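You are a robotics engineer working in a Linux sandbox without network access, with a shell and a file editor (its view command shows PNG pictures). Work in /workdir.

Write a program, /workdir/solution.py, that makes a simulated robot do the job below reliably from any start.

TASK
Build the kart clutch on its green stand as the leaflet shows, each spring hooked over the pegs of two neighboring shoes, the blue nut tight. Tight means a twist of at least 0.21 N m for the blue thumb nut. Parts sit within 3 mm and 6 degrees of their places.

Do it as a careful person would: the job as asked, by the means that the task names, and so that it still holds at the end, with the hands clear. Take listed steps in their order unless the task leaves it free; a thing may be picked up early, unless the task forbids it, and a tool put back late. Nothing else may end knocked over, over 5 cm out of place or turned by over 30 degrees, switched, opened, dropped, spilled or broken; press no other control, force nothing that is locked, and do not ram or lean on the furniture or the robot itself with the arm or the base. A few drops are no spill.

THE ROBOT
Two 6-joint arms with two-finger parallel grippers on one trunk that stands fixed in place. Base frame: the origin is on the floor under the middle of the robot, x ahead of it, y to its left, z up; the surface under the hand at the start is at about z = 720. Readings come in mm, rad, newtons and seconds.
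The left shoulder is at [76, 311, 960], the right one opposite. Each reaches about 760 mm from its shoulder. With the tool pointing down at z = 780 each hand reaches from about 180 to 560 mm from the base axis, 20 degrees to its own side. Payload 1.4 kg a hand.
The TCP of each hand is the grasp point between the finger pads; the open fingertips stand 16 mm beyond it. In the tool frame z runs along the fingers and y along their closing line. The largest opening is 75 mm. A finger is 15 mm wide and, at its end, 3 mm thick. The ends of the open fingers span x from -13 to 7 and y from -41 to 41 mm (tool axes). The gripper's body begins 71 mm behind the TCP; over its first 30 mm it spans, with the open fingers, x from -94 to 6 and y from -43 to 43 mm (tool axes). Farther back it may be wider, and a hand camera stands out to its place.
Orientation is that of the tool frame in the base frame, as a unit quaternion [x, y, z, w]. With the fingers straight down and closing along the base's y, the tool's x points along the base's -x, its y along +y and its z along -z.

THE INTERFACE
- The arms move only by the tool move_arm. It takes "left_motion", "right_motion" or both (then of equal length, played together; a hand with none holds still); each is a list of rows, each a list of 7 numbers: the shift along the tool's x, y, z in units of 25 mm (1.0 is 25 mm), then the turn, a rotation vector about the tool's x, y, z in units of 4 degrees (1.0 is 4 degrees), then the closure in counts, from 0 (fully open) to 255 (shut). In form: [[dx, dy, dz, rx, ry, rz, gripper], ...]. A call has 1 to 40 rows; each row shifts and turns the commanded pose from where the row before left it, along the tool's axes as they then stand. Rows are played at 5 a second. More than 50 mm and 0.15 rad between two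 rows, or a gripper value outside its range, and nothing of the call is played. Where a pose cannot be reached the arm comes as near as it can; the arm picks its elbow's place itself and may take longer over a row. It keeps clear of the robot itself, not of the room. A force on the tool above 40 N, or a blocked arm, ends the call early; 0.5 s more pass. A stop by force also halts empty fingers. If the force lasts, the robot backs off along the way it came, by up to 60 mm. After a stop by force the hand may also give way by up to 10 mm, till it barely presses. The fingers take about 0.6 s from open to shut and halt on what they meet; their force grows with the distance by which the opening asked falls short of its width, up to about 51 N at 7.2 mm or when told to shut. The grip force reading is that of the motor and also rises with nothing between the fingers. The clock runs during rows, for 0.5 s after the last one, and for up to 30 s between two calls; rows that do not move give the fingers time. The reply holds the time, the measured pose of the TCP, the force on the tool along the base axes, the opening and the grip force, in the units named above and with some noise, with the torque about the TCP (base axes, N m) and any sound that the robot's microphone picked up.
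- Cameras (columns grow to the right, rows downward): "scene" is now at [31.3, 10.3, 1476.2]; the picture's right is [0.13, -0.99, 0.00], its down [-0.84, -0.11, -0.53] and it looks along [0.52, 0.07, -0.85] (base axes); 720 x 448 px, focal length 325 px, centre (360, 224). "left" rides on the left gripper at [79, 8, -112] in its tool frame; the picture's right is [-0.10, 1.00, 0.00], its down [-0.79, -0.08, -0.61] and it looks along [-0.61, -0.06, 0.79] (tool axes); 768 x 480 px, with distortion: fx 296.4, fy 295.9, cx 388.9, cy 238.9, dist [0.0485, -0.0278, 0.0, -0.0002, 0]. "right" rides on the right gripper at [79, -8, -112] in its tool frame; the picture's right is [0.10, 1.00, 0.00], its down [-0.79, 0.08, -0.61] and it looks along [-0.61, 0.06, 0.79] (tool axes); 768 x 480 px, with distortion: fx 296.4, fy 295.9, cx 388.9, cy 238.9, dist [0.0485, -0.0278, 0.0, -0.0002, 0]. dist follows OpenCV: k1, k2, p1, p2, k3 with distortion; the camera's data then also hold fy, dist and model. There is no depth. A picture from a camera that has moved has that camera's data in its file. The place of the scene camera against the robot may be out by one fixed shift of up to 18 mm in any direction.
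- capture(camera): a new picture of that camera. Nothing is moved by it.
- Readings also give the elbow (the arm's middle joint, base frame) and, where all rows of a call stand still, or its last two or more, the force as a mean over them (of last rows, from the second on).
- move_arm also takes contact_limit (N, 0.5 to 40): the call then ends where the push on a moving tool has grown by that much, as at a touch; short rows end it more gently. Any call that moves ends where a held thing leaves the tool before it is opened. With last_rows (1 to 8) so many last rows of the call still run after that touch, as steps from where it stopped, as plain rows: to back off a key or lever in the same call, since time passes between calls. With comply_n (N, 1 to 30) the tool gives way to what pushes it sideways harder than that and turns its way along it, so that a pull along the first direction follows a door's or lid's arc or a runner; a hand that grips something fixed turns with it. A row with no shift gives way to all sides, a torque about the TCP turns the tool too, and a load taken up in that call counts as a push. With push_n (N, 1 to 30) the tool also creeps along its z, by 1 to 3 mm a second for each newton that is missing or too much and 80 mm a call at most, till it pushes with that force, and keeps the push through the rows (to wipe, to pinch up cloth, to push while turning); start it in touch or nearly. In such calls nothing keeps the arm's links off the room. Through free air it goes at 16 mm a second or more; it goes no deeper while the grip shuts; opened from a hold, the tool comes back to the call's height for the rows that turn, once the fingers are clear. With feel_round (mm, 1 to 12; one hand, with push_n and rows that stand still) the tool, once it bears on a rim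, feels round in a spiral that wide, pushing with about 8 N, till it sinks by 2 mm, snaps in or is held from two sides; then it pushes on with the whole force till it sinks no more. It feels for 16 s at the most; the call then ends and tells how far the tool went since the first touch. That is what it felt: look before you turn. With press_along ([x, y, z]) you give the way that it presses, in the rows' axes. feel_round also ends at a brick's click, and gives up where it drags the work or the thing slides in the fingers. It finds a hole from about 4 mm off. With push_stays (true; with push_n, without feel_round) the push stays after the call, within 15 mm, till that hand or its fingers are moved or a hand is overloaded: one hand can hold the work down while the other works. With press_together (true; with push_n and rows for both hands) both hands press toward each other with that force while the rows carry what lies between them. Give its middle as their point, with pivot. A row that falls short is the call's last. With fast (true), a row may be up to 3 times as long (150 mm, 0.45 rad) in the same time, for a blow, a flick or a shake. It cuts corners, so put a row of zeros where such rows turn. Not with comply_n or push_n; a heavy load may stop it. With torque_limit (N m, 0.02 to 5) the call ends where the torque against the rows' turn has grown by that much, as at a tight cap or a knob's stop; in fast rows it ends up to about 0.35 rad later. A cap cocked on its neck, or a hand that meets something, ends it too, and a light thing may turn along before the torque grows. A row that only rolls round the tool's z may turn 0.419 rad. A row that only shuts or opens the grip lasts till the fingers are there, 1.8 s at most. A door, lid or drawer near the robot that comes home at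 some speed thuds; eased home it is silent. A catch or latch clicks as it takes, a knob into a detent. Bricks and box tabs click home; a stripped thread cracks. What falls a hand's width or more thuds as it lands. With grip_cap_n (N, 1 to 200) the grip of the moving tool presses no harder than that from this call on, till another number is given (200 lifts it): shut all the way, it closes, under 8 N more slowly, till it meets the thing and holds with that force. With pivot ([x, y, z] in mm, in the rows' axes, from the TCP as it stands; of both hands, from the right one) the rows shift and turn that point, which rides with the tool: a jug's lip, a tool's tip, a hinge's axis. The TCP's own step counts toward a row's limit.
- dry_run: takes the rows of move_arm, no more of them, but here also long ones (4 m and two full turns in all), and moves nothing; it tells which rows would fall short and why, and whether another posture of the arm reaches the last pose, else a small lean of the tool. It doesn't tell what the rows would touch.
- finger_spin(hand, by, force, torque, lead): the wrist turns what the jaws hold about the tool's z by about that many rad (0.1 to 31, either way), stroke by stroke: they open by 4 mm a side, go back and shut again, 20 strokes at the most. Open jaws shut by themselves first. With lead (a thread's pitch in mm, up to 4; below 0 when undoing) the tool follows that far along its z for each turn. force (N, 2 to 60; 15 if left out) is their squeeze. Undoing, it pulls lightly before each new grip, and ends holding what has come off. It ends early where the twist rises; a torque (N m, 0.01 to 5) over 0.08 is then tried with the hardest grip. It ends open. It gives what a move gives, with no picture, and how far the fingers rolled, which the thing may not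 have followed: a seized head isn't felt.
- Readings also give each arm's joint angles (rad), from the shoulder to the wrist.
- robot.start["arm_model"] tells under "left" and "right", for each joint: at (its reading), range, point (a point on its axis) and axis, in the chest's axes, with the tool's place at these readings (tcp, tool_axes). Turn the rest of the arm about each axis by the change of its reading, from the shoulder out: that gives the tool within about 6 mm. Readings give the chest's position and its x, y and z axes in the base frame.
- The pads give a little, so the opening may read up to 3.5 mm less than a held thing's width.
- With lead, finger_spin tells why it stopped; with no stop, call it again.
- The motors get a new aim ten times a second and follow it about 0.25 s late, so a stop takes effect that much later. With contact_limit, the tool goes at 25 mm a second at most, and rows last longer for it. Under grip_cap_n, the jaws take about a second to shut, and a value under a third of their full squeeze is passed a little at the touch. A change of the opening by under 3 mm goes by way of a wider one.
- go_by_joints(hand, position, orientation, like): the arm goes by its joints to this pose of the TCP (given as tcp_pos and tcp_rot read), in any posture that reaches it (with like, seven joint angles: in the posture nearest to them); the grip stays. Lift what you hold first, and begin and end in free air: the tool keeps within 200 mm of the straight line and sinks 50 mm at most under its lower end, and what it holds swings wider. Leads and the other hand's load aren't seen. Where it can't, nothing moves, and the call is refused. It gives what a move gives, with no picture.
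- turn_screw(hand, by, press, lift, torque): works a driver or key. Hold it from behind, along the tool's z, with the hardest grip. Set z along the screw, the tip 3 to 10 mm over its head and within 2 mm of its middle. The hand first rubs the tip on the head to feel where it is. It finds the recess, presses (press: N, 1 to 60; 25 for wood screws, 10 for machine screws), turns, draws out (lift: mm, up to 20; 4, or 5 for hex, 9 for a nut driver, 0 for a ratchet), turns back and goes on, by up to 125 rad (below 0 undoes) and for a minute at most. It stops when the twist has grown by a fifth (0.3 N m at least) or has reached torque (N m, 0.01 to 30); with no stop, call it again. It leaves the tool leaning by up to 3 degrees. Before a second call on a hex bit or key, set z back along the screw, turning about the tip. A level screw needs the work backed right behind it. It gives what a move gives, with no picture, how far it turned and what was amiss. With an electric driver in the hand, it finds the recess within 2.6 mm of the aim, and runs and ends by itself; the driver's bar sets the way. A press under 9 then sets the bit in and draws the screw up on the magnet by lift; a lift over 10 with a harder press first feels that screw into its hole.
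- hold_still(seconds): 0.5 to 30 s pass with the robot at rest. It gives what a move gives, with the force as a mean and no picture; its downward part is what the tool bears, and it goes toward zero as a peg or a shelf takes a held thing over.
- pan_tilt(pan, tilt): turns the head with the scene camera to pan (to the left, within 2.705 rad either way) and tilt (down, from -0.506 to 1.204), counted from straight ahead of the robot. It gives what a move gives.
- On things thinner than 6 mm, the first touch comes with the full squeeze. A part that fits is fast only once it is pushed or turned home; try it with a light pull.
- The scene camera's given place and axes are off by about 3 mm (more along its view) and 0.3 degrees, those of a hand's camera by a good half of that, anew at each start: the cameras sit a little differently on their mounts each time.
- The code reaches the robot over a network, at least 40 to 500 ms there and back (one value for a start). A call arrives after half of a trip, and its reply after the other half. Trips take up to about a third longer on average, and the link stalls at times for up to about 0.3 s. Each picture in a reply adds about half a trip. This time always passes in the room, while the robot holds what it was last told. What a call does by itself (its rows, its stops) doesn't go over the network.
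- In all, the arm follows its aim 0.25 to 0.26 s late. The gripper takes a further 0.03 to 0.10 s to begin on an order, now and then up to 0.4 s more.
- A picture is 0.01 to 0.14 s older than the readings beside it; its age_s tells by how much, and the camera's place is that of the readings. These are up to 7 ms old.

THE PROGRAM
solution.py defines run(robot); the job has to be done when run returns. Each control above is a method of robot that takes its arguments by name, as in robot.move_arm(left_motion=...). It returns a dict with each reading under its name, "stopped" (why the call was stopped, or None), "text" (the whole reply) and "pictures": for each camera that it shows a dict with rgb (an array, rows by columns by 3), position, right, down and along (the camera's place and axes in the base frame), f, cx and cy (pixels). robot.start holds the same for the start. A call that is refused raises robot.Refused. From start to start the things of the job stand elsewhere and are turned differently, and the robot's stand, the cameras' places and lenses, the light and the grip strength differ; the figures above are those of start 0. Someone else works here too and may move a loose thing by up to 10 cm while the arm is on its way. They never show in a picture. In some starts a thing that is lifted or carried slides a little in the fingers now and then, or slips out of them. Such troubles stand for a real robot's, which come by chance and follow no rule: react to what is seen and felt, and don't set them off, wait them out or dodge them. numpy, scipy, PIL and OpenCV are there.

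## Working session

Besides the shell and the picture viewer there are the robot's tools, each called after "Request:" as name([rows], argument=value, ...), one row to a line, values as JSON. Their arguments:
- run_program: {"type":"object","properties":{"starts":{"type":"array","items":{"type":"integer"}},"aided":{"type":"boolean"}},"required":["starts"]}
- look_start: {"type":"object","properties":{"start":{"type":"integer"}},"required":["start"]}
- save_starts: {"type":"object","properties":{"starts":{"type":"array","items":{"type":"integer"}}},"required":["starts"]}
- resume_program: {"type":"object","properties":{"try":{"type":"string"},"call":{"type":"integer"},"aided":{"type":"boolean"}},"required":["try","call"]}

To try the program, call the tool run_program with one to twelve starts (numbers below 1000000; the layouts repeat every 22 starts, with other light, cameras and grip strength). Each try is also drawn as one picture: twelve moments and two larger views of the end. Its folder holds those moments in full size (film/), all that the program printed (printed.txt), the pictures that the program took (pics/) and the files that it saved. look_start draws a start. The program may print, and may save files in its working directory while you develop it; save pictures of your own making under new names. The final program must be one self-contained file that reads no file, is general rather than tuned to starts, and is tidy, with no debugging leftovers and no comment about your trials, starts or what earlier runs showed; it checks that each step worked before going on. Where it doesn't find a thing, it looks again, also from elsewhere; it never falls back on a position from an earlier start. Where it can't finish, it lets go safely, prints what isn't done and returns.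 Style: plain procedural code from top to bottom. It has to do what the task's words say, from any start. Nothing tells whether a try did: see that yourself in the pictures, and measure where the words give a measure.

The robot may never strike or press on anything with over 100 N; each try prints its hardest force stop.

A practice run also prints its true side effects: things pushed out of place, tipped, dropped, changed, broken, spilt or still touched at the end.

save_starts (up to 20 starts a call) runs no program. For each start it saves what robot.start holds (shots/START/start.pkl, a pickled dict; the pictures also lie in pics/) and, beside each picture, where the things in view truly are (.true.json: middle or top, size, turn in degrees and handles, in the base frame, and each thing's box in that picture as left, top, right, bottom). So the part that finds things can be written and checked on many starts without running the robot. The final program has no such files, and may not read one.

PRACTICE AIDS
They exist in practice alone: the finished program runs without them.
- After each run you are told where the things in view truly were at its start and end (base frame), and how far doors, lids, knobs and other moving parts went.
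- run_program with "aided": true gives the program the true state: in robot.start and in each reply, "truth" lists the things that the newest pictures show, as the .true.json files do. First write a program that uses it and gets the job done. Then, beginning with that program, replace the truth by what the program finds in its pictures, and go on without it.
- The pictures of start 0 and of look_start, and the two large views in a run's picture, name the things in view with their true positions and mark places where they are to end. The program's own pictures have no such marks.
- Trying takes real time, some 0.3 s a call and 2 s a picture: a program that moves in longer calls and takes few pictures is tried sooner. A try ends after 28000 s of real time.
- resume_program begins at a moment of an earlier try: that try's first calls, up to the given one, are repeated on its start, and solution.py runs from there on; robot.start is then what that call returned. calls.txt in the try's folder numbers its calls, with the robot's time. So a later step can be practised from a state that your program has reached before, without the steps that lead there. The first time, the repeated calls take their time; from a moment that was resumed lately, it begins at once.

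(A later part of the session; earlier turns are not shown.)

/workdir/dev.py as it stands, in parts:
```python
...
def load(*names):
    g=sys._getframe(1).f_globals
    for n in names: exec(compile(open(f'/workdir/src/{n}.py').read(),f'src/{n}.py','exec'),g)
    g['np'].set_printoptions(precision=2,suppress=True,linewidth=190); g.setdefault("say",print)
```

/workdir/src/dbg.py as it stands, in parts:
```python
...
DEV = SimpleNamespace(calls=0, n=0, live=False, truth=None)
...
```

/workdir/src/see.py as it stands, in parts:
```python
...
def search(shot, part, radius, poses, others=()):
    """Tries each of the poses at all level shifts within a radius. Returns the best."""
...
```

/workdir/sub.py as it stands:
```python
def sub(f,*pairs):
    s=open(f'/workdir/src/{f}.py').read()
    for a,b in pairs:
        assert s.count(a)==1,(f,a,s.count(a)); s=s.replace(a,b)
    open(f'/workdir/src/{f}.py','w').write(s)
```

View /workdir/v/a.png

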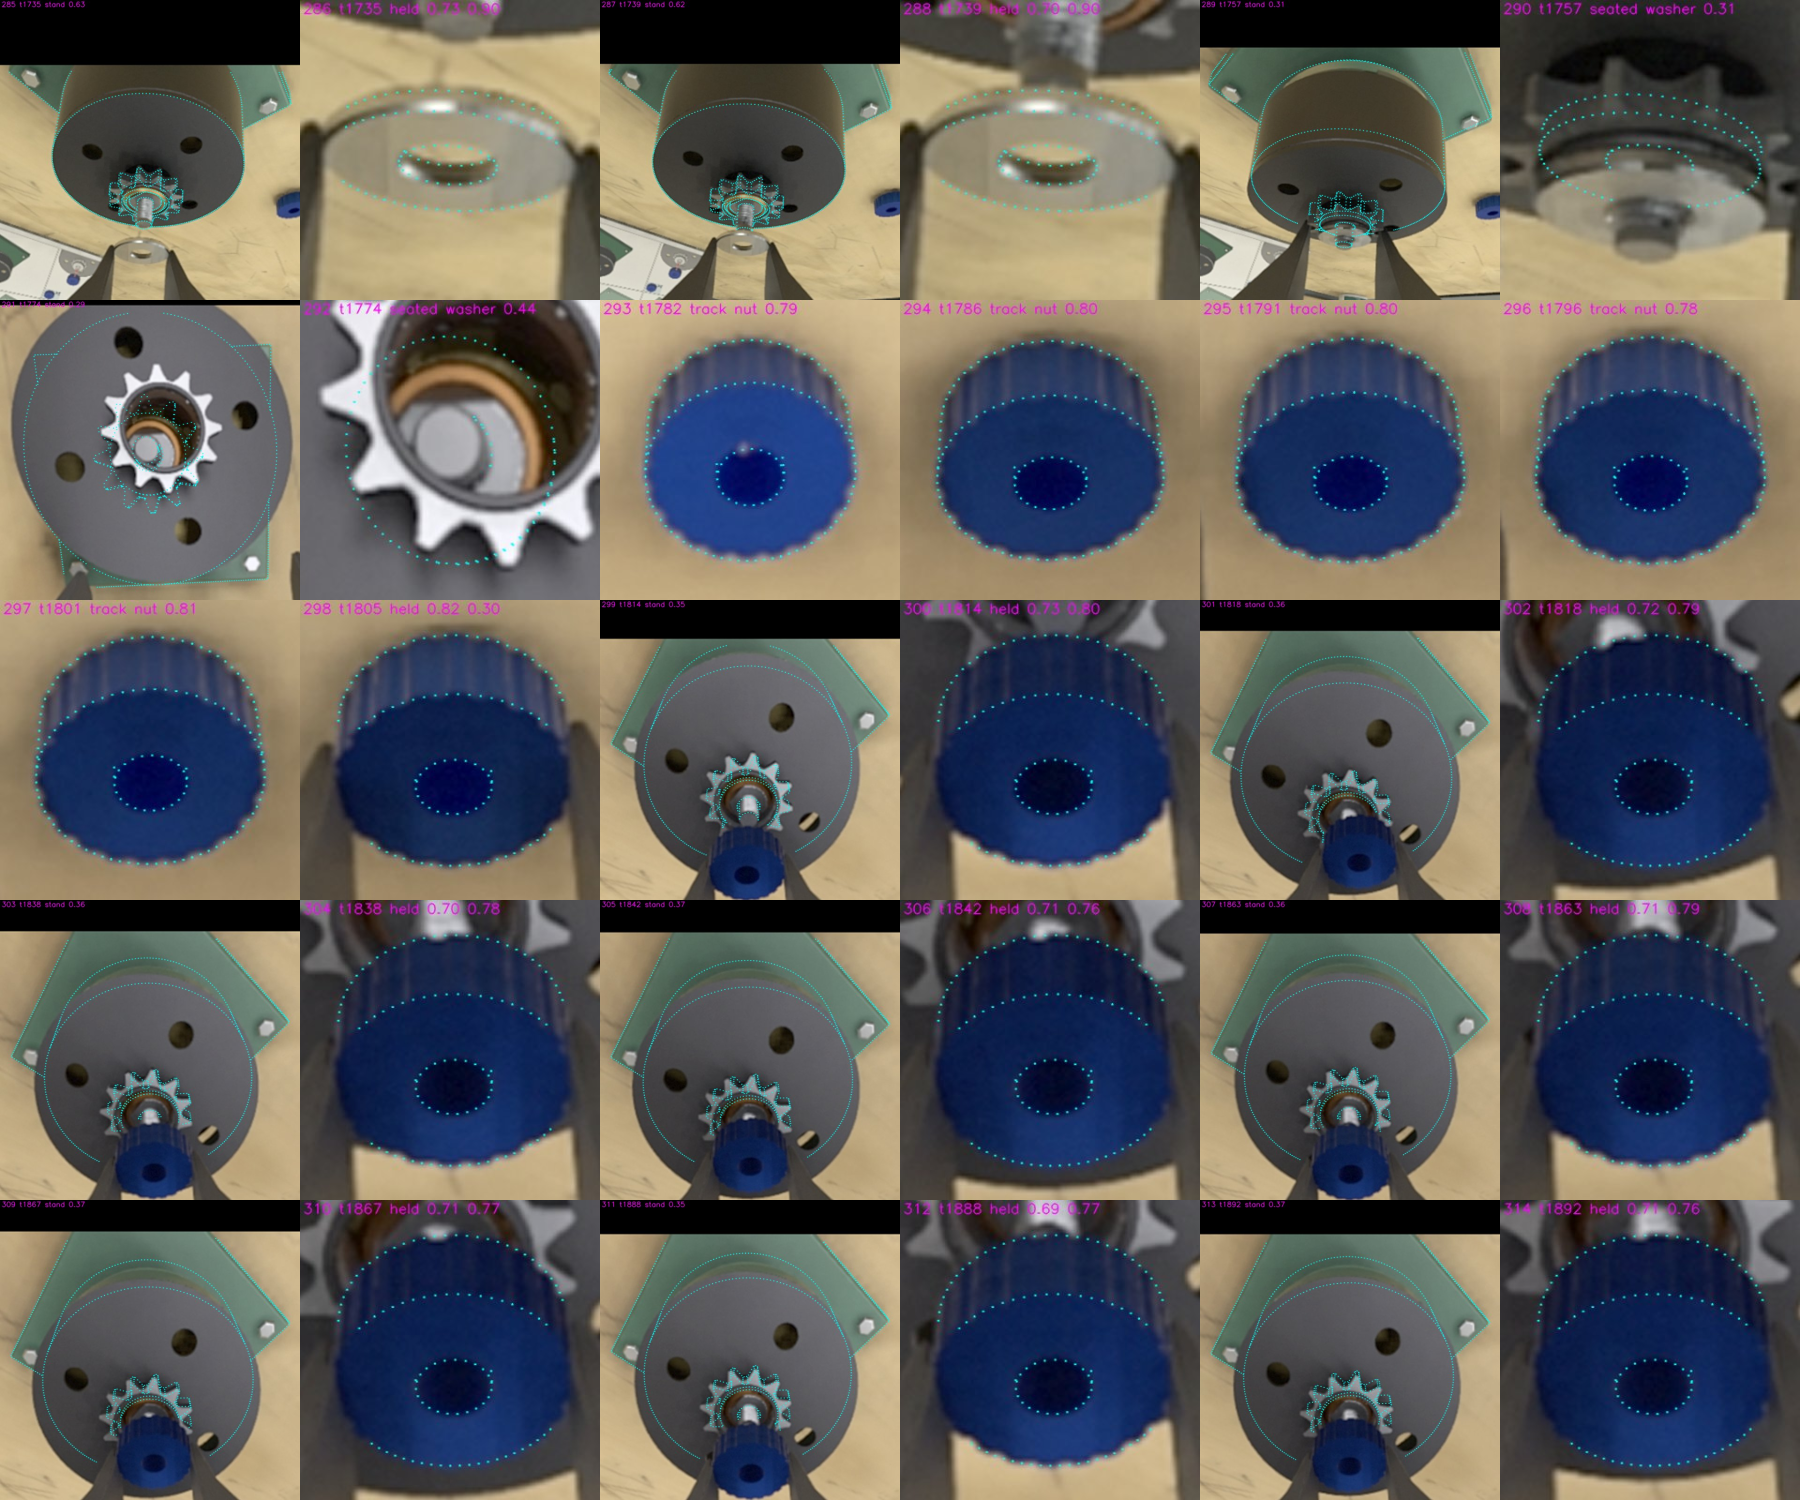

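```bash
cd /workdir && python3 - <<'EOF'
from sub import sub
sub('dbg',("if not l.startswith(('left', 'right', 'chest', 'head', 't:'))]\n                if DEV.heard","if not l.startswith(('left', 'right', 'chest', 'head', 't:', 'stops so far'))]\n                if DEV.heard"))
EOF
sed -i '/stops so far/d' runs/018_*/log.txt; cat src/shape.py src/hand.py; python3 - <<'EOF'
import pickle
C=pickle.load(open('runs/018_start23/calls.pkl','rb'))[0]
for n,name,kw,o,_ in C:
    if 1748<o['t']<1762: print(n,name,o['t'],o['right_tcp_pos'],o['right_ft_force'],o['right_opening'],o['right_grasp_force'])
EOF
```

```text
def arc(radius, at=(0, 0), span=180):
    a = np.radians(np.linspace(-span, span, max(14, round(radius * span / 40)), endpoint=span < 180))
    return radius * np.c_[np.cos(a), np.sin(a)] + at


def oblong(length, width, at=(0, 0)):
    return np.array([[1, -1], [1, 1], [-1, 1], [-1, -1]]) * [length / 2, width / 2] + at


def dee(radius, flat):
    """A circle with a flat toward +x."""
    return -arc(radius, span=180 - math.degrees(math.acos(flat / radius)))


def cog(tip, root, teeth):
    a = (np.repeat(np.arange(teeth), 4) + np.tile([-0.36, -0.07, 0.07, 0.36], teeth)) * 2 * math.pi / teeth
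    return np.c_[np.cos(a), np.sin(a)] * np.tile([root, tip, tip, root], teeth)[:, None]


def prism(outline, low, high, hole=False, rounded=False, frame=None):
    return SimpleNamespace(outline=outline[::-1] if hole else outline, low=low, high=high, hole=hole, rounded=rounded, frame=frame)


def prism_edges(p):
    """Points on a prism's edges: place, direction, the normals of the two faces, and whether it shows only as an outline."""
    rows = []
    step = np.roll(p.outline, -1, 0) - p.outline
    along = np.c_[step / np.linalg.norm(step, axis=1)[:, None], np.zeros(len(step))]
    out = np.cross(along, UP)
    height = p.high - p.low
    for i, corner in enumerate(p.outline):
        n = max(1, round(np.linalg.norm(step[i]) / 1.5))
        for k in range(n):
            xy = corner + step[i] * (k + 0.5) / n
            rows.append([*xy, p.high, *along[i], *out[i], *UP, p.rounded])
            rows.append([*xy, p.low, *along[i], *out[i], *-UP, p.rounded])
        n = round(height / 2)
        for k in range(n if n > 1 else 0):
            rows.append([*corner, p.low + height * (k + 0.5) / n, *UP, *out[i - 1], *out[i], out[i] @ out[i - 1] > 0.8])
    rows = np.array(rows)
    if p.frame is not None:
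        rows[:, :12] = (rows[:, :12].reshape(-1, 3) @ p.frame[:3, :3].T).reshape(-1, 12)
        rows[:, :3] += p.frame[:3, 3]
    return rows


def solid(*prisms):
    """A part made of prisms: its edges and a map of its heights, at four cells to the millimetre."""
    edges = [prism_edges(p) for p in prisms]
    rows = np.vstack(edges)
    half = math.ceil(abs(rows[:, :2]).max()) + 2
    relief = np.zeros((8 * half, 8 * half), np.float32)
    for p in prisms:
        if p.frame is None:
            cv2.fillPoly(relief, [np.round((p.outline + half) * 64).astype(np.int32)], 0 if p.hole else p.high, shift=4)
    j, i = np.nonzero(relief[::16, ::16])
    cloud = np.vstack([rows[rows[:, 2] > 0, :3], np.c_[4 * i - half, 4 * j - half, relief[16 * j, 16 * i]]])
    cloud = cloud[np.unique(np.round(cloud / 2.5), axis=0, return_index=True)[1]]
    cloud = cloud[np.argsort(-cloud[:, 2], kind="stable")]
    tops = cloud[np.unique(np.round(cloud[:, :2] / 12), axis=0, return_index=True)[1]]
    return SimpleNamespace(cloud=cloud, tops=tops, points=rows[:, :3], along=rows[:, 3:6], faces=rows[:, 6:12].reshape(-1, 2, 3), smooth=rows[:, 12] > 0, relief=relief, half=half,
                           height=rows[:, 2].max() + rows[:, 2].min(), radius=np.linalg.norm(rows[:, :2], axis=1).max(), prisms=prisms, owner=np.repeat(np.arange(len(edges)), [len(e) for e in edges]))


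def ring(outer, inner, low, high):
    return prism(arc(outer), low, high), prism(arc(inner), low, high, hole=True)


def turn(angle, p=(0, 0, 0)):
    return pose(rot(UP * angle), p)


LUG = 35.5
PEG = np.array([4.65, 13.85])
POCKET = np.array([-8.0, 12.3])
EYE = 18.75
QUARTERS = [k * math.pi / 2 for k in range(4)]
SHAPES = {
    "stand": solid(prism(oblong(130.1, 130.1), 0, 10), prism(arc(19.85), 10, 28), prism(dee(9.3, 7.4), 28, 93.8), prism(arc(4.5), 93.8, 108.5)),
    "board": solid(prism(oblong(124, 196), 0, 4), prism(oblong(28, 196, (-48, 0)), 4, 16), prism(oblong(13, 196), 4, 11.4), prism(oblong(15, 60, (48, 0)), 4, 12)),
    "spacer": solid(*ring(14.3, 10.1, 0.3, 7.7)),
    "plate": solid(prism(arc(48), 0, 4.8), prism(arc(13.6), 4.8, 17.6), prism(dee(9.7, 7.9), 0, 17.6, hole=True),
                   *[prism(oblong(8.8, 4.6, (LUG, 0)) @ rot(UP * a)[:2, :2].T, 4.8, 18) for a in QUARTERS]),
    "shoe": solid(prism(np.vstack([arc(48.1, (-LUG, 0), 41.1), arc(22.5, (-LUG, 0), 41.1)[::-1]]), 0, 16), prism(oblong(10.7, 6.7), 0, 16, hole=True),
                  prism(arc(4.85, POCKET), 0, 16, hole=True), prism(arc(1.35, PEG), 16, 23.5), prism(arc(1.35, PEG * [1, -1]), 16, 23.5)),
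    "weight": solid(prism(arc(4.4), 0.8, 24.2, rounded=True)),
    "spring": solid(prism(arc(3.55), -11.8, 11.8, frame=pose(rot([0, math.pi / 2, 0]), [0, 0, 3.7])),
                    *[prism(arc(r, (x, 0)), 3.5, 3.9, hole=r < 3) for x in (-EYE, EYE) for r in (4, 2.5)]),
    "bush": solid(prism(arc(12.35), 1, 39, rounded=True), prism(arc(11), 0, 40, hole=True)),
    "guard": solid(prism(arc(46), 0, 1.3), prism(arc(16.3), 1.3, 10.3), prism(arc(13.2), 0, 10.3, hole=True)),
    "drum": solid(prism(arc(53), 0, 35), prism(cog(21, 15.5, 12), 43, 50), prism(arc(13.5), 0, 50, hole=True)),
    "washer": solid(*ring(14.3, 5.7, 0.3, 2.7)),
    "nut": solid(prism(arc(9), 0, 4), prism(arc(15.9), 4, 15.7), prism(arc(5.1), 0, 15.7, hole=True)),
}
def slab(*levels):
    """Corners of a convex piece, from rectangles given as (z, x0, x1, y0, y1)."""
    return np.array([[x, y, z] for z, x0, x1, y0, y1 in levels for x in (x0, x1) for y in (y0, y1)], float)


TIP = np.array([0.0, 0.0, 16.0])
FINGER = [slab((16, -6.5, 6.5, 0, 3), (-16, -35, 7.5, 0, 8)), slab((-16, -35, 7.5, 0, 8), (-42, -60, 8, 0, 21), (-53, -86, 8, 0, 26), (-70, -92, 8, 0, 26))]
FINGER_OUTLINE = np.array([[-31.1, 0, -20], [-21.1, 0, -3], [-5.5, 0, 16], [6, 0, 16], [6, 2.75, 16], [7.5, 4.15, 1], [7.5, 6.6, -13], [7.5, 13.75, -30]]) + [0, 37.9, 0]
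BODY = [slab((-61, -92, 8, -40, 40), (-101, -94, 8, -43, 43)), slab((-100, -80, -8, -36, 36), (-200, -80, -8, -36, 36)), slab((-108, 0, 86, -21, 21), (-136, 0, 86, -21, 21))]
FACES = [np.unique(ConvexHull(piece).equations.round(6), axis=0) for piece in FINGER + BODY]


def gripper_corners(opening):
    fingers = [(piece + [0, opening / 2, 0]) * [1, side, 1] for side in (1, -1) for piece in FINGER]
    return fingers + BODY


def clearance(T, opening, cloud):
    """About how far the gripper at a pose stays from the bench and from a cloud of points."""
    gap = apply(T, np.vstack(gripper_corners(opening)))[:, 2].min() - TABLE
    p = apply(inv(T), cloud)
    p[:, 1] = abs(p[:, 1])
    for k, faces in enumerate(FACES):
        offsets = faces[:, 3] - (faces[:, 1] * opening / 2 if k < len(FINGER) else 0)
        gap = (p @ faces[:, :3].T + offsets).max(1).min(initial=gap)
    return gap


def above_base(T):
    """How far the gripper at a pose stays above the plate that the arms stand on."""
    p = apply(T, np.vstack(BODY))
    return p[(p[:, 0] < 190) & (abs(p[:, 1]) < 420), 2].min(initial=2000) - 905Traceback (most recent call last):
  File "<stdin>", line 4, in <module>
KeyError: 't'
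```

```bash
cd /workdir && python3 - <<'EOF'
import pickle,glob,json
C=pickle.load(open('runs/018_start23/calls.pkl','rb'))[0]
for n,name,kw,o,_ in C:
    if 't' in o and 1748<o['t']<1772: print(n,name,o['t'],o['right_tcp_pos'],o['right_ft_force'],o['right_opening'],o['right_grasp_force'])
print(sorted(glob.glob('runs/018_start23/pics/*'))[-3:], len(glob.glob('runs/018_start23/pics/*')))
EOF
python3 - <<'EOF'
import pickle,cv2,numpy as np
S,J=pickle.load(open('/workdir/runs/018_start23/snaps.pkl','rb'))
ims=[]
for t,l,a,b in S:
    if l=='stand' and 1738<t<1760:
        k=pickle.loads(b)[0]['key'];im=cv2.imdecode(J[k],1);ims.append(cv2.resize(im[100:330,270:500],None,fx=3.5,fy=3.5,interpolation=cv2.INTER_CUBIC))
cv2.imwrite('/workdir/v/a.png',(255*(np.hstack(ims)/255)**.6).astype(np.uint8))
EOF
```

```text
719 move_arm 1748.5 [449.9, 163.4, 864.1] [0.5, 1.3, 3.7] 28.5 49.7
720 move_arm 1751.7 [449.8, 164.2, 847.5] [1.1, 0.9, 3.0] 28.5 49.9
721 move_arm 1753.6 [452.2, 163.6, 846.6] [-11.1, -12.2, 2.4] 28.5 50.1
722 move_arm 1755.1 [452.5, 164.5, 840.0] [-7.3, -9.2, 1.5] 38.5 24.7
723 move_arm 1757.4 [451.3, 164.7, 850.4] [1.0, 0.1, -9.2] 38.5 24.9
725 move_arm 1761.1 [449.8, 158.5, 860.7] [-0.3, 0.0, -8.2] 38.5 24.9
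726 move_arm 1769.7 [221.1, -560.6, 959.1] [4.3, -5.8, 1.7] 75.1 0.1
['runs/018_start23/pics/982_left.png', 'runs/018_start23/pics/992_left.json', 'runs/018_start23/pics/992_left.png'] 530
```

View /workdir/v/a.png

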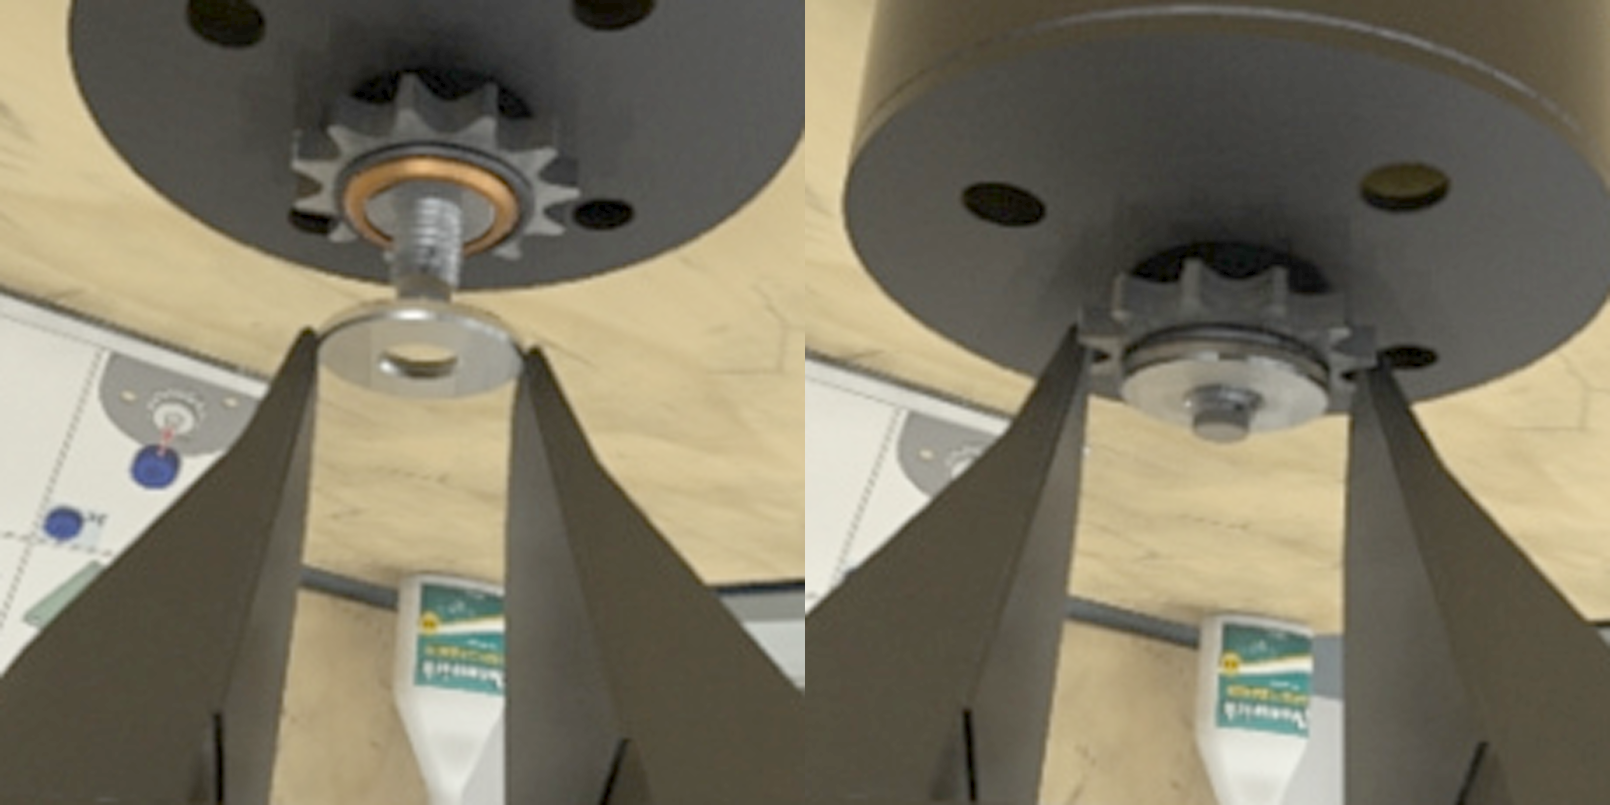

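```bash
cd /workdir && awk '$1>=707 && $1<=757' runs/018_start28/log.txt | cut -c1-130; awk '$1>=705 && $1<=850' runs/018_start24/log.txt | grep -v " stand" | cut -c1-130 | head -40; cat tl.py; python3 tl.py '018_start28' 700 760 'weight|held' 6 260; cp v/a.png v/b.png;  python3 tl.py '018_start24' 705 830 'weight|held' 6 260; python3 -c "
import cv2,numpy as np
cv2.imwrite('v/a.png',np.vstack([cv2.imread('v/b.png'),cv2.imread('v/a.png')]))"
```

```text
 707 # 287 weight
 707 pick weight [301.49  10.49 720.  ] left w 8.8 tilt 0 way -105 cost 1.2
 731   down [ 0.36  0.78 -0.03]
 732   grip 7.6 8.8 53.7 [ 0.31  0.84 -0.47]
 732   held 0.00 [0. 0. 0.] [0. 0. 0.] least 0.30 FRESH
 735 # 298 weight
 735 mount weight 0 cost 1.0 psi -91
 743   stand 0.68 [463.7  138.37 720.06] [0.77 0.96 0.06] [ 0.02 -0.03  0.11] yaws [-0.9 -1.3 -1.4 -0.5 -1.1] [-1.3 -0.2 -0.7  0.3
 743   held 0.54 [-0.06  0.03 -6.42] [ 0.01 -2.8   0.  ] least 0.40 SLID
 747   stand 0.70 [463.33 138.41 720.  ] [-0.04 -0.37 -0.  ] [ 0.02 -0.03 -0.07] yaws [-0.9 -0.9 -1.3 -0.5 -1. ] [-1.3 -0.2 -0.6  
 747   held 0.77 [-0.33  0.72 -6.25] [ 0.23  2.3  -0.  ] least 0.63 SLID
 751   peck [0. 0.] [-0.33  0.6   0.16] [-1.4  -1.56 -9.66]
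 753   slid [-1.97  0.06  3.09] 3
 757   stand 0.70 [463.87 138.57 720.04] [-0.17  0.51  0.04] [ 0.04 -0.04 -0.04] yaws [-0.8 -1.2 -1.3 -0.6 -0.9] [-1.2 -0.  -0.7  
 757   seated 0.52 [-0.39  0.54 -0.57] tilt 1.3
 757 # 308 weight
 757 pick weight [ 694.17 -177.96  719.99] right w 8.8 tilt 45 way 15 cost 5.2
 705   seated 0.85 [-0.5   0.61  0.08] tilt 1.2
 705 # 305 weight
 705 pick weight [ 627.53 -104.03  719.99] right w 8.8 tilt 36 way 15 cost 4.8
 720   down [-0.42 -0.83  2.62]
 725   down [ 6.82 -0.94  6.24]
 730   down [-1.02 -0.48 -2.02]
 731   grip 7.9 8.8 49.1 [-0.65 -0.29 -1.9 ]
 731   held 0.94 [-2.22 -0.01 -0.02] [-0.  0.  0.] least 0.30 FRESH
 734 # 321 weight
 734 mount weight 1 cost 4.6 psi 87
 742   held 0.82 [ 0.02  0.07 -3.97] [-0.08 -0.6  -0.  ] least 0.89 
 746   held 0.86 [ 0.13  0.08 -0.28] [ 0.01 -0.64 -0.  ] least 0.93 
 751   peck [0. 0.] [-0.58  0.19  8.13] [3.66 6.88 0.96]
 759   peck [ 0.3 -1.5] [-1.89 -0.09  4.4 ] [-3.23 -0.09 -2.41]
 764   held 0.81 [ 0.11  0.04 -0.18] [-0.02 -0.68 -0.  ] least 0.87 
 771   peck [-0.3  2.1] [-2.89 -1.16  1.76] [2.59 3.38 0.51]
 779   peck [-0.3  1.8] [-0.07  0.8   2.06] [3.57 3.96 0.48]
 788   peck [ 0.3 -1.2] [-1.43 -0.69  1.07] [ -1.41  -1.22 -10.55]
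 790   slid [ 1.67 -0.01 16.23] 9
 794   wiggled [ 1.96  1.32 13.99]
 795   slid [ 4.27  2.84 16.27] 9
 800   wiggled [ 5.77  4.11 16.73]
 802   slid [ 3.6   1.49 16.98] 9
 806   wiggled [ 3.7   3.84 16.6 ]
 807   slid [ 5.06  3.81 17.69] 9
 812   wiggled [ 2.36  1.26 14.15]
 815   seated 0.56 [-1.05 -0.05  0.46] tilt 1.5
 832 straighten [0.59 0.65 0.85 0.59] (1, 'left', 12.000000000000002, np.float64(1.3771465331307435))
# tl.py run t0 t1 [filter] [cols] [size] : sheet of overlay tiles
import sys,pickle,cv2,numpy as np,re,glob
out=[];a=sys.argv;size=int(a[6]) if len(a)>6 else 320;cols=int(a[5]) if len(a)>5 else 5
for f in sorted(sum([glob.glob(f'runs/{r}/dev.pkl') for r in a[1].split(',')],[])):
    _,T,L=pickle.load(open(f,'rb'))
    out+=[cv2.resize(cv2.imdecode(x,1),(size,size),interpolation=cv2.INTER_AREA) for x,(t,l) in zip(T,L) if float(a[2])<=t<=float(a[3]) and re.search(a[4] if len(a)>4 else '',l)]
print(len(out));out=out[:cols*(1800//size)];out+=[0*out[0]]*(-len(out)%cols)
cv2.imwrite('v/a.png',np.vstack([np.hstack(out[i:i+cols]) for i in range(0,len(out),cols)]))
6
9
```

View /workdir/v/a.png

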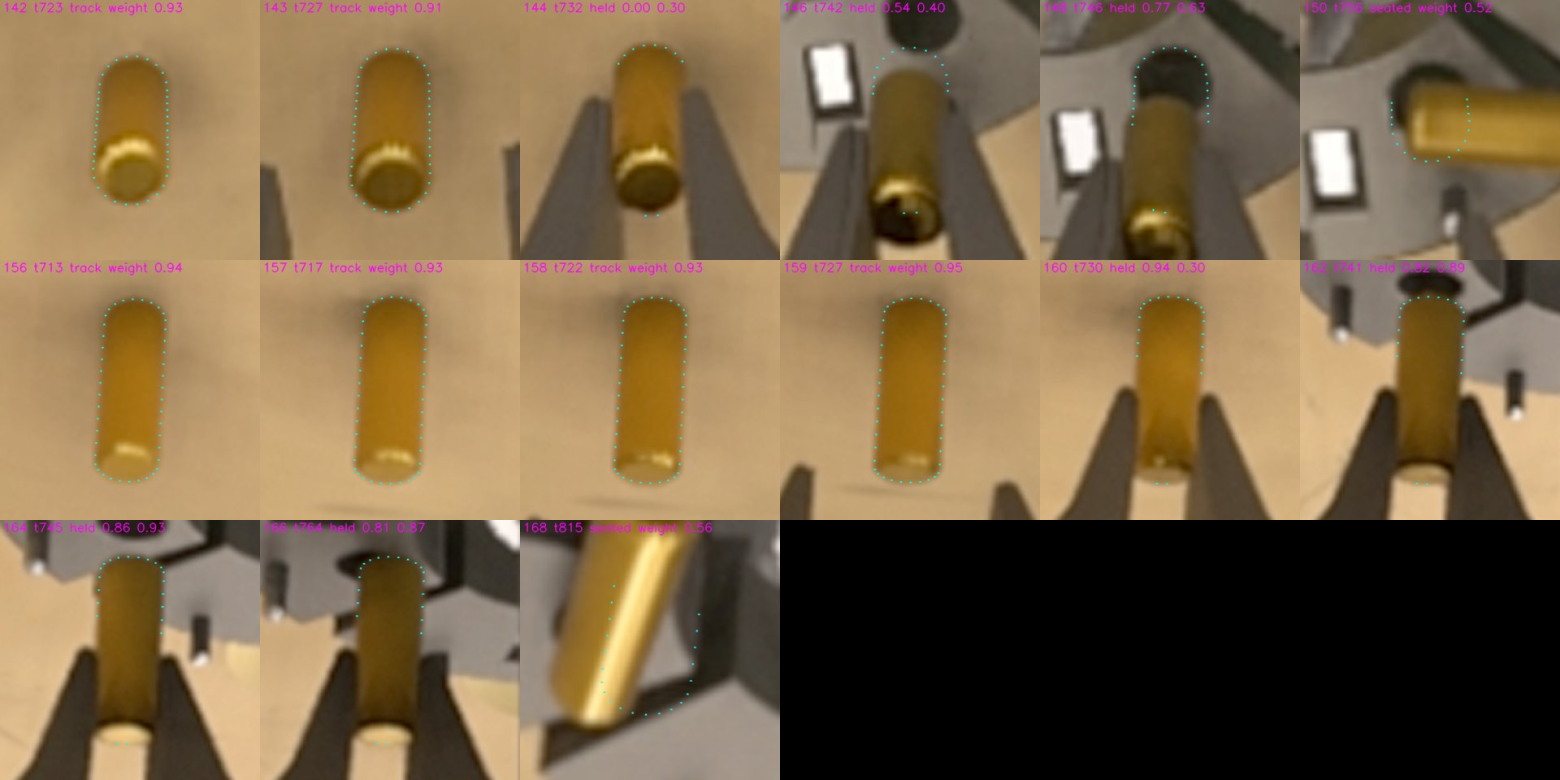

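```bash
cd /workdir && cat > t63.py <<'EOF'
import sys,pickle,cv2,numpy as np,re,glob
out=[]
for f in sorted(glob.glob(f'runs/{sys.argv[1]}/log.txt')):
    _,T,L=pickle.load(open(f.replace('log.txt','dev.pkl'),'rb'));kind=''
    for l in open(f):
        w=l.split()
        if len(w)>2 and w[1]=='pick': kind=w[2]
        if re.search(sys.argv[2],l):
            print(f[5:16],kind,' '.join(w)[:90])
            i=[i for i,(t,lab) in enumerate(L) if abs(t-int(w[0]))<.6 and lab.startswith(w[1])][0]
            out.append(cv2.resize(cv2.imdecode(T[i],1),(220,220),interpolation=cv2.INTER_AREA))
out+=[0*out[0]]*(-len(out)%7)
cv2.imwrite('v/a.png',np.vstack([np.hstack(out[i:i+7]) for i in range(0,len(out),7)]))
EOF
python3 t63.py '018_*' 'SLID'; cat src/see.py
```

```text
018_start23 weight 685 held 0.43 [-0.18 -0.04 -3.32] [-0. 0.8 0. ] least 0.40 SLID
018_start23 weight 840 held 0.70 [-0.6 -0.4 -5.67] [-0.08 2.82 0. ] least 0.40 SLID
018_start23 weight 880 held 0.72 [-0.39 -0.16 -5.05] [-0.05 2.07 0. ] least 0.40 SLID
018_start23 drum 1464 held 0.57 [-0.3 0.06 -3.67] [-0.08 -0.98 1.02] least 0.40 SLID
018_start23 drum 1692 held 0.45 [-0.84 -0.04 0.24] [0.03 2.47 0.47] least 0.40 SLID
018_start24 plate 223 held 0.63 [ 0.1 -0.11 -4.28] [ 0.03 -1.14 -0.64] least 0.42 SLID
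018_start24 bush 1381 held 0.73 [ 0.42 -0.56 -1.26] [-0.1 2.15 0. ] least 0.69 SLID
018_start24 drum 1489 held 0.43 [-0.55 -0.32 -0.63] [0.04 3.17 0.41] least 0.40 SLID
018_start24 drum 1515 held 0.50 [-0.45 -0.08 -0.21] [-0.06 3.04 0.01] least 0.40 SLID
018_start24 drum 1541 held 0.49 [-0.21 0.02 -0.23] [-0.03 2.94 0.13] least 0.40 SLID
018_start24 drum 1568 held 0.50 [-0.3 0.07 0.14] [0. 2.35 0.26] least 0.43 SLID
018_start26 weight 644 held 0.66 [ 0.25 -0.28 -0.66] [-0.07 -2.17 0. ] least 0.66 SLID
018_start26 weight 647 held 0.71 [-0.2 0.58 -3.74] [ 0.12 0.31 -0. ] least 0.66 SLID
018_start26 weight 695 held 0.71 [-0.01 0.26 -0.7 ] [ 0.07 -0.05 -0. ] least 0.70 SLID
018_start26 weight 762 held 0.69 [ 0.14 -0.39 0.18] [-0.06 -0.97 0. ] least 0.69 SLID
018_start26 weight 766 held 0.82 [ 0.05 0.24 -1.06] [ 0.03 -0.34 -0. ] least 0.78 SLID
018_start27 weight 574 held 0.88 [-0.22 0.03 -0.52] [-0. 1.45 -0. ] least 0.76 SLID
018_start27 weight 590 held 0.89 [0.17 0.03 0.23] [ 0.01 -1.49 -0. ] least 0.88 SLID
018_start27 weight 626 held 0.85 [0.22 0.13 2.15] [ 0.03 -0.89 -0. ] least 0.45 SLID
018_start27 bush 1125 held 0.83 [-0.04 0.16 -0.65] [ 0.04 -3.74 -0. ] least 0.74 SLID
018_start27 drum 1342 held 0.53 [-0.64 -0.05 -0.14] [ 0.05 1.45 -0.89] least 0.49 SLID
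018_start28 weight 743 held 0.54 [-0.06 0.03 -6.42] [ 0.01 -2.8 0. ] least 0.40 SLID
018_start28 weight 747 held 0.77 [-0.33 0.72 -6.25] [ 0.23 2.3 -0. ] least 0.63 SLID
018_start29 drum 1452 held 0.54 [-1.15 -0.08 0.27] [-0.09 2.62 0.43] least 0.40 SLID
018_start33 spacer 257 held 0.76 [-0.34 0.05 0.06] [-0.1 1.65 0. ] least 0.74 SLID
018_start33 shoe 736 held 0.77 [-0.73 -0.09 0.56] [-0.12 -1.75 0.57] least 0.74 SLID
018_start33 drum 1538 held 0.41 [-0.67 -0. -2.43] [0.13 3.37 0.75] least 0.40 SLID
018_start33 drum 1567 held 0.57 [-0.81 0.08 1.88] [-0.07 1.56 0.26] least 0.47 SLID
018_start33 drum 1596 held 0.52 [-0.16 0.05 -0.24] [-0.16 1.13 0.19] least 0.52 SLID
018_start39 plate 240 held 0.63 [ 0.01 0.15 -0.32] [0.01 1.34 0.55] least 0.51 SLID
018_start39 plate 261 held 0.68 [ 0.06 0.08 -0.16] [-0.08 1.48 0.16] least 0.49 SLID
018_start39 plate 282 held 0.63 [ 0.01 -0.06 -0.23] [-0.05 1.32 0.07] least 0.51 SLID
018_start39 plate 437 held 0.62 [-0.34 -0.01 -0.17] [ 0.09 3.2 -0.06] least 0.43 SLID
018_start39 shoe 574 held 0.77 [-1.22 -0.06 0.7 ] [ 0.11 -1.82 0.1 ] least 0.77 SLID
STRIDES = np.linspace(0, 1, 48) ** 1.5


def thing(kind, T):
    return SimpleNamespace(kind=kind, shape=SHAPES[kind], T=T, sure=False, oriented=False, flats=np.zeros(4))


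def hidden(points, eye, things):
    """Which points have one of the things between them and the eye."""
    blocked = np.zeros(len(points), bool)
    ways = (eye - points) / np.linalg.norm(eye - points, axis=1)[:, None]
    for other in things:
        shape, to_part = other.shape, inv(other.T)
        if not (np.linalg.norm(np.cross(ways, other.T[:3, 3] - eye), axis=1) < shape.radius + shape.height).any():
            continue
        p, d = apply(to_part, points), ways @ other.T[:3, :3] + 1e-9
        ends = (np.array([[-shape.half, -shape.half, 0], [shape.half, shape.half, shape.height]])[:, None] - p) / d
        near, far = np.maximum(ends.min(0).max(1), 0.6), ends.max(0).min(1)
        at = np.flatnonzero((far > near) & ~blocked)
        t = near[at, None] + (far - near)[at, None] * STRIDES
        x = p[at, None] + t[..., None] * d[at, None]
        cell = np.clip(np.round((x[..., :2] + shape.half) * 4).astype(int), 0, 8 * shape.half - 1)
        blocked[at] = ((x[..., 2] > 0) & (x[..., 2] < shape.relief[cell[..., 1], cell[..., 0]])).any(1)
    return blocked


def free_view(shot):
    """Where the picture is not covered by the hand's own gripper."""
    mask = np.zeros(shot.rgb.shape[:2], np.uint8)
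    mask[3:-3, 3:-3] = 1
    if shot.hand in SIDE:
        to_camera = inv(camera_mount(shot.hand))
        for piece in gripper_corners(shot.opening)[:-2]:
            uv = pixels(shot, apply(to_camera, piece))
            cv2.fillConvexPoly(mask, cv2.convexHull(np.round(uv).astype(np.int32)), 0)
    return cv2.erode(mask, np.ones((7, 7), np.uint8))


def prepare(shot):
    rgb = shot.rgb.astype(np.float32)
    shot.soft = cv2.GaussianBlur(np.sqrt(rgb / np.median(rgb[:200]) + 0.05), (0, 0), 0.7)
    shot.free = free_view(shot)
    return shot


def suited(shot, kind):
    """The picture as it shows a kind of part best: springs by their redness alone."""
    if kind != "spring":
        return shot
    red = (shot.soft[..., 0] - shot.soft[..., 1]) / (shot.soft[..., 0] + shot.soft[..., 1])
    return SimpleNamespace(**{**vars(shot), "soft": np.dstack([red, red]) * 1.5})


def visible_edges(shot, group, others=()):
    """Places and directions of those edge points of a group of things that the picture should show."""
    eye = shot.C[:3, 3]
    found = []
    for part in group:
        shape = part.shape
        facing = np.einsum("nfk,nk->nf", shape.faces, apply(inv(part.T), eye) - shape.points) > 0
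        at = np.flatnonzero(np.where(shape.smooth, facing[:, 0] != facing[:, 1], facing.any(1)))
        points = apply(part.T, shape.points[at])
        uv = np.round(project(shot, points)).astype(int)
        ok = shot.free[np.clip(uv[:, 1], 0, shot.free.shape[0] - 1), np.clip(uv[:, 0], 0, shot.free.shape[1] - 1)] > 0
        at = at[ok]
        lifted = shape.points[at] + 0.4 * shape.faces[at, 0] + 0.4 * shape.faces[at, 1] * [1, 1, 0] + 0.2 * UP
        at = at[~hidden(apply(part.T, lifted), eye, list(group) + list(others))]
        found.append(np.c_[apply(part.T, shape.points[at]), shape.along[at] @ part.T[:3, :3].T, at])
    found = np.vstack(found)
    return found[:, :3], found[:, 3:6], found[:, 6].astype(int)


def edge_offsets(shot, points, along, spread):
    """For each edge point: how far across it the picture has an edge, how clear that is, and the way across."""
    uv = project(shot, points)
    run = project(shot, points + along) - uv
    run /= np.linalg.norm(run, axis=1)[:, None] + 1e-9
    across = run[:, ::-1] * [1, -1]
    steps = np.arange(-2.5 * spread - 1, 2.5 * spread + 1.01, 0.5)
    line = uv[:, None] + steps[:, None] * across[:, None]
    profile = sum(sample(shot.soft, line + k * run[:, None]) for k in (-1, 0, 1)) / 3
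    slope = np.linalg.norm(profile[:, 2:] - profile[:, :-2], axis=-1)
    a, b, c = slope[:, :-2], slope[:, 1:-1], slope[:, 2:]
    offset = steps[2:-2] + 0.25 * (c - a) / np.maximum(2 * b - a - c, 1e-9)
    clear = np.where((b >= a) & (b > c), b ** 2 / (b ** 2 + 0.03 ** 2), 0)
    best = np.argmax(clear * np.sqrt(b) * np.exp(-0.5 * (steps[2:-2] / spread) ** 2), axis=1)[:, None]
    clear = np.take_along_axis(clear, best, 1)[:, 0]
    return np.where(clear > 0, np.take_along_axis(offset, best, 1)[:, 0], 0), clear, across


def align(shot, edges, frame, sigma, spread, move=np.eye(4)):
    """Finds the rigid motion that lays edge points onto the picture's edges. sigma: how far they may shift and turn in the frame.
    move: the motion to begin with. Returns the motion and the share of the points that agree."""
    first = inv(frame) @ move @ frame
    x = np.r_[first[:3, 3], rotvec(first[:3, :3])]
    prior = np.asarray(sigma, float) ** -2
    for step in range(12):
        if step % 4 == 0:
            points, along = edges(move)
        if len(points) < 12:
            return move, 0.0
        now = apply(move, points)
        reach = max(0.8, spread * 0.78 ** step)
        offset, clear, across = edge_offsets(shot, now, along @ move[:3, :3].T, reach)
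        uv = project(shot, now)
        slope = np.stack([((project(shot, now + 0.1 * axis) - uv) * across).sum(1) * 10 for axis in frame[:3, :3].T], 1)
        J = np.c_[slope, np.cross(apply(inv(frame), now) - x[:3], slope)]
        w = clear / (1 + (offset / reach) ** 2) ** 2 * min(1, 100 / len(points)) / 0.5 ** 2
        x = x + np.linalg.solve(J.T @ (J * w[:, None]) + np.diag(prior), J.T @ (w * offset) - prior * x)
        move = frame @ pose(rot(x[3:]), x[:3]) @ inv(frame)
    return move, float(np.mean(clear * np.exp(-0.5 * (offset / 0.9) ** 2)))


def fit(shot, group, frame, sigma, others=(), spread=3.0, start=np.eye(4)):
    """Aligns a rigid group of things with the picture."""
    def edges(move):
        points, along, _ = visible_edges(shot, [thing(part.kind, move @ part.T) for part in group], others)
        return apply(inv(move), points), along @ move[:3, :3]

    return align(suited(shot, group[0].kind), edges, frame, sigma, spread, start)


def measure_mount(shots):
    """How a hand's camera sits on its mount, from where the open fingers show in its pictures."""
    hand = shots[0].hand
    view = prepare(SimpleNamespace(**{**vars(shots[0]), "rgb": np.median([s.rgb for s in shots], 0), "C": W.mount[hand]}))
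    points = np.vstack([a + (b - a) * np.linspace(0.2, 0.8, 6)[:, None] for a, b in zip(FINGER_OUTLINE, FINGER_OUTLINE[1:])])
    along = np.repeat([unit(d) for d in np.diff(FINGER_OUTLINE, axis=0)], 6, 0)
    both = [np.vstack([v, v * [1, -1, 1]]) for v in (points, along)]
    move, agree = align(view, lambda move: both, W.mount[hand], [1.6, 1.6, 2.5, 0.003, 0.003, 0.003], 7.0)
    error = inv(W.mount[hand]) @ inv(move) @ W.mount[hand]
    say("mount", hand, error[:3, 3], agree)  #D
    if agree > 0.5:
        W.model[hand][11:17] = np.r_[error[:3, 3], rotvec(error[:3, :3])]


def search(shot, part, radius, poses, others=()):
    """Tries each of the poses at all level shifts within a radius. Returns the best."""
    centre = apply(part.T, [0, 0, 0.6 * part.shape.height])
    cell = max(0.6, np.linalg.norm(centre - shot.C[:3, 3]) / shot.K[0, 0] * 1.2)
    r = math.ceil(radius / cell)
    n = r + math.ceil((part.shape.radius + 1.5 * part.shape.height) / cell)
    xs, ys = np.meshgrid(np.arange(-n, n + 1) * cell, np.arange(-n, n + 1) * cell)
    uv = project(shot, centre + np.stack([xs, ys, 0 * xs], -1))
    flat, free = sample(suited(shot, part.kind).soft, uv), sample(shot.free, uv)
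    gx, gy = cv2.Sobel(flat, -1, 1, 0) / 8, cv2.Sobel(flat, -1, 0, 1) / 8
    maps = []
    for a in np.arange(12) * math.pi / 12:
        across = ((gy * math.cos(a) - gx * math.sin(a)) ** 2).sum(-1)
        lengthwise = ((gx * math.cos(a) + gy * math.sin(a)) ** 2).sum(-1)
        strength = (across - lengthwise) / (across + 4 * lengthwise + 0.03 ** 2)
        maps.append(cv2.GaussianBlur(np.where(free > 0, np.maximum(strength, 0), 0.2).astype(np.float32), (0, 0), 0.7))
    best = (-1.0, part.T)
    for T in poses:
        points, along, _ = visible_edges(shot, [thing(part.kind, T)], others)
        keep = slice(None, None, max(1, len(points) // 150))
        a, b = (on_plane(shot.C, apply(inv(shot.C), p[keep]), centre[2])[:, :2] for p in (points, points + along))
        bins = np.round(np.arctan2(*(b - a).T[::-1]) * 12 / math.pi).astype(int) % 12
        total = np.zeros((2 * r + 1, 2 * r + 1), np.float32)
        for k, (i, j) in zip(bins, np.clip(np.round((a - centre[:2]) / cell).astype(int) + n - r, 0, 2 * (n - r))):
            total += maps[k][j:j + 2 * r + 1, i:i + 2 * r + 1]
        _, score, _, at = cv2.minMaxLoc(total / (len(a) + 15))
        if score > best[0]:
            best = (score, pose(None, np.r_[(np.array(at) - r) * cell, 0]) @ T)
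    return best[1]
```

View /workdir/v/a.png

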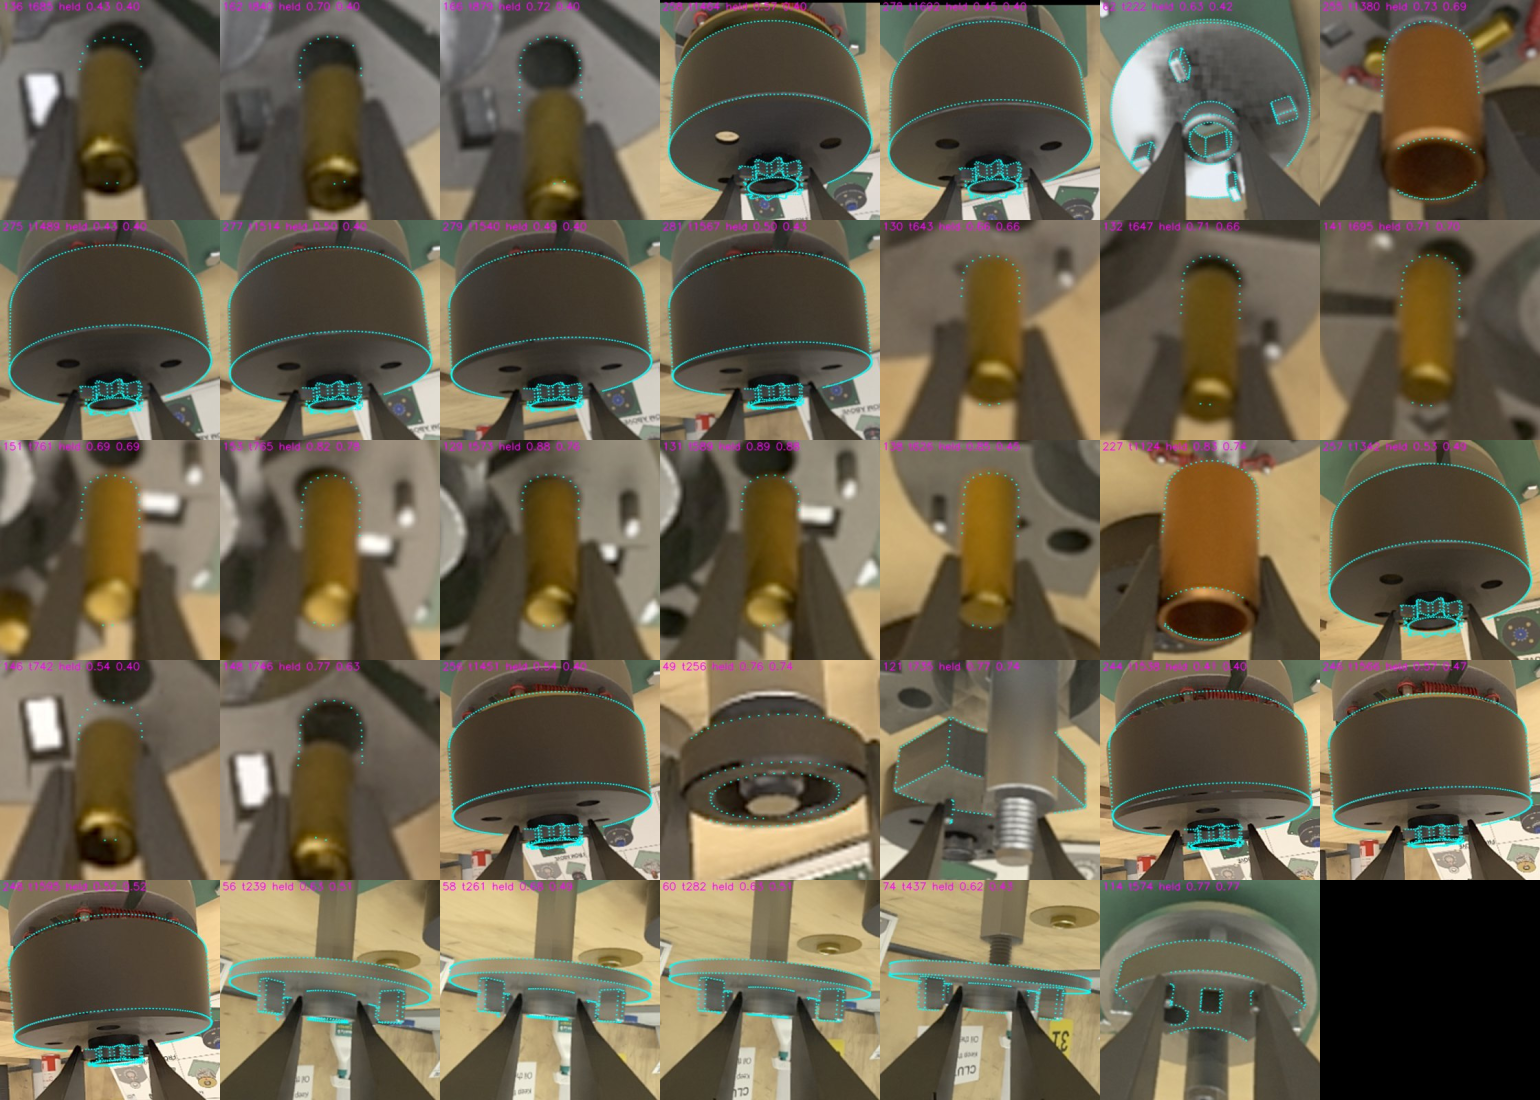

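```bash
cd /workdir && awk '$1>=1000 && $1<=1110' runs/018_start28/log.txt | grep -E "peck|stand" | cut -c1-150 | head -14; python3 tl.py '018_start28' 1000 1045 'stand' 3 520
```

```text
1016   stand 0.69 [463.21 138.02 719.94] [ 1.53  0.14 -0.06] [0.08 0.05 0.03] yaws [ 0.   0.2 -0.7  0.4  0.2] [-0.4 -0.1  0.1  0.6]
1021   stand 0.69 [463.25 138.08 719.98] [-0.04  0.01 -0.02] [ 0.11  0.06 -0.07] yaws [-0.   0.  -0.6  0.7  0.3] [-0.4 -0.2  0.1  0.7]
1026   peck [0. 0.] [-0.43  1.01  6.13] [-0.5  -2.87  3.52]
1034   peck [-0.9 -0.9] [ 3.27 -1.35  5.06] [ 1.48 -8.6   2.04]
1039   stand 0.67 [463.1  138.16 720.07] [-0.11 -0.16  0.07] [ 0.11  0.03 -0.22] yaws [-0.  -0.1 -0.7  0.6  0.3] [-0.4 -0.3  0.1  0.7]
1045   peck [-0.6 -0.6] [-1.16 -0.2   5.18] [-0.62 -0.46  2.95]
1052   peck [-0.6 -0.9] [-0.19 -0.76  5.69] [ 0.64 -1.39  3.08]
1060   peck [-1.2 -0.9] [-1.04 -0.11  7.04] [-1.45 -0.42  3.26]
1064   stand 0.67 [463.08 138.02 720.02] [ 0.14 -0.02  0.02] [0.11 0.03 0.04] yaws [-0.2 -0.2 -0.9  0.7 -0. ] [-0.5 -0.5  0.1  0.5]
1073   peck [-0.9 -1.2] [-0.75  0.11  5.82] [-0.82 -0.28  2.75]
1080   peck [-1.2 -1.5] [-3.09  0.42  4.71] [-2.47 -0.22  3.12]
1088   peck [-0.9 -1.5] [-0.42 -0.22  5.49] [ 0.09 -2.29  3.08]
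1093   stand 0.65 [462.95 138.41 720.01] [-0.35 -0.07  0.01] [ 0.05  0.06 -0.12] yaws [-0.5 -0.5 -1.2  0.3 -0.1] [-0.7 -0.7 -0.1  0.3]
1098   peck [0.3 0. ] [-1.29  0.07  4.61] [-0.59 -0.39  3.16]
3
```

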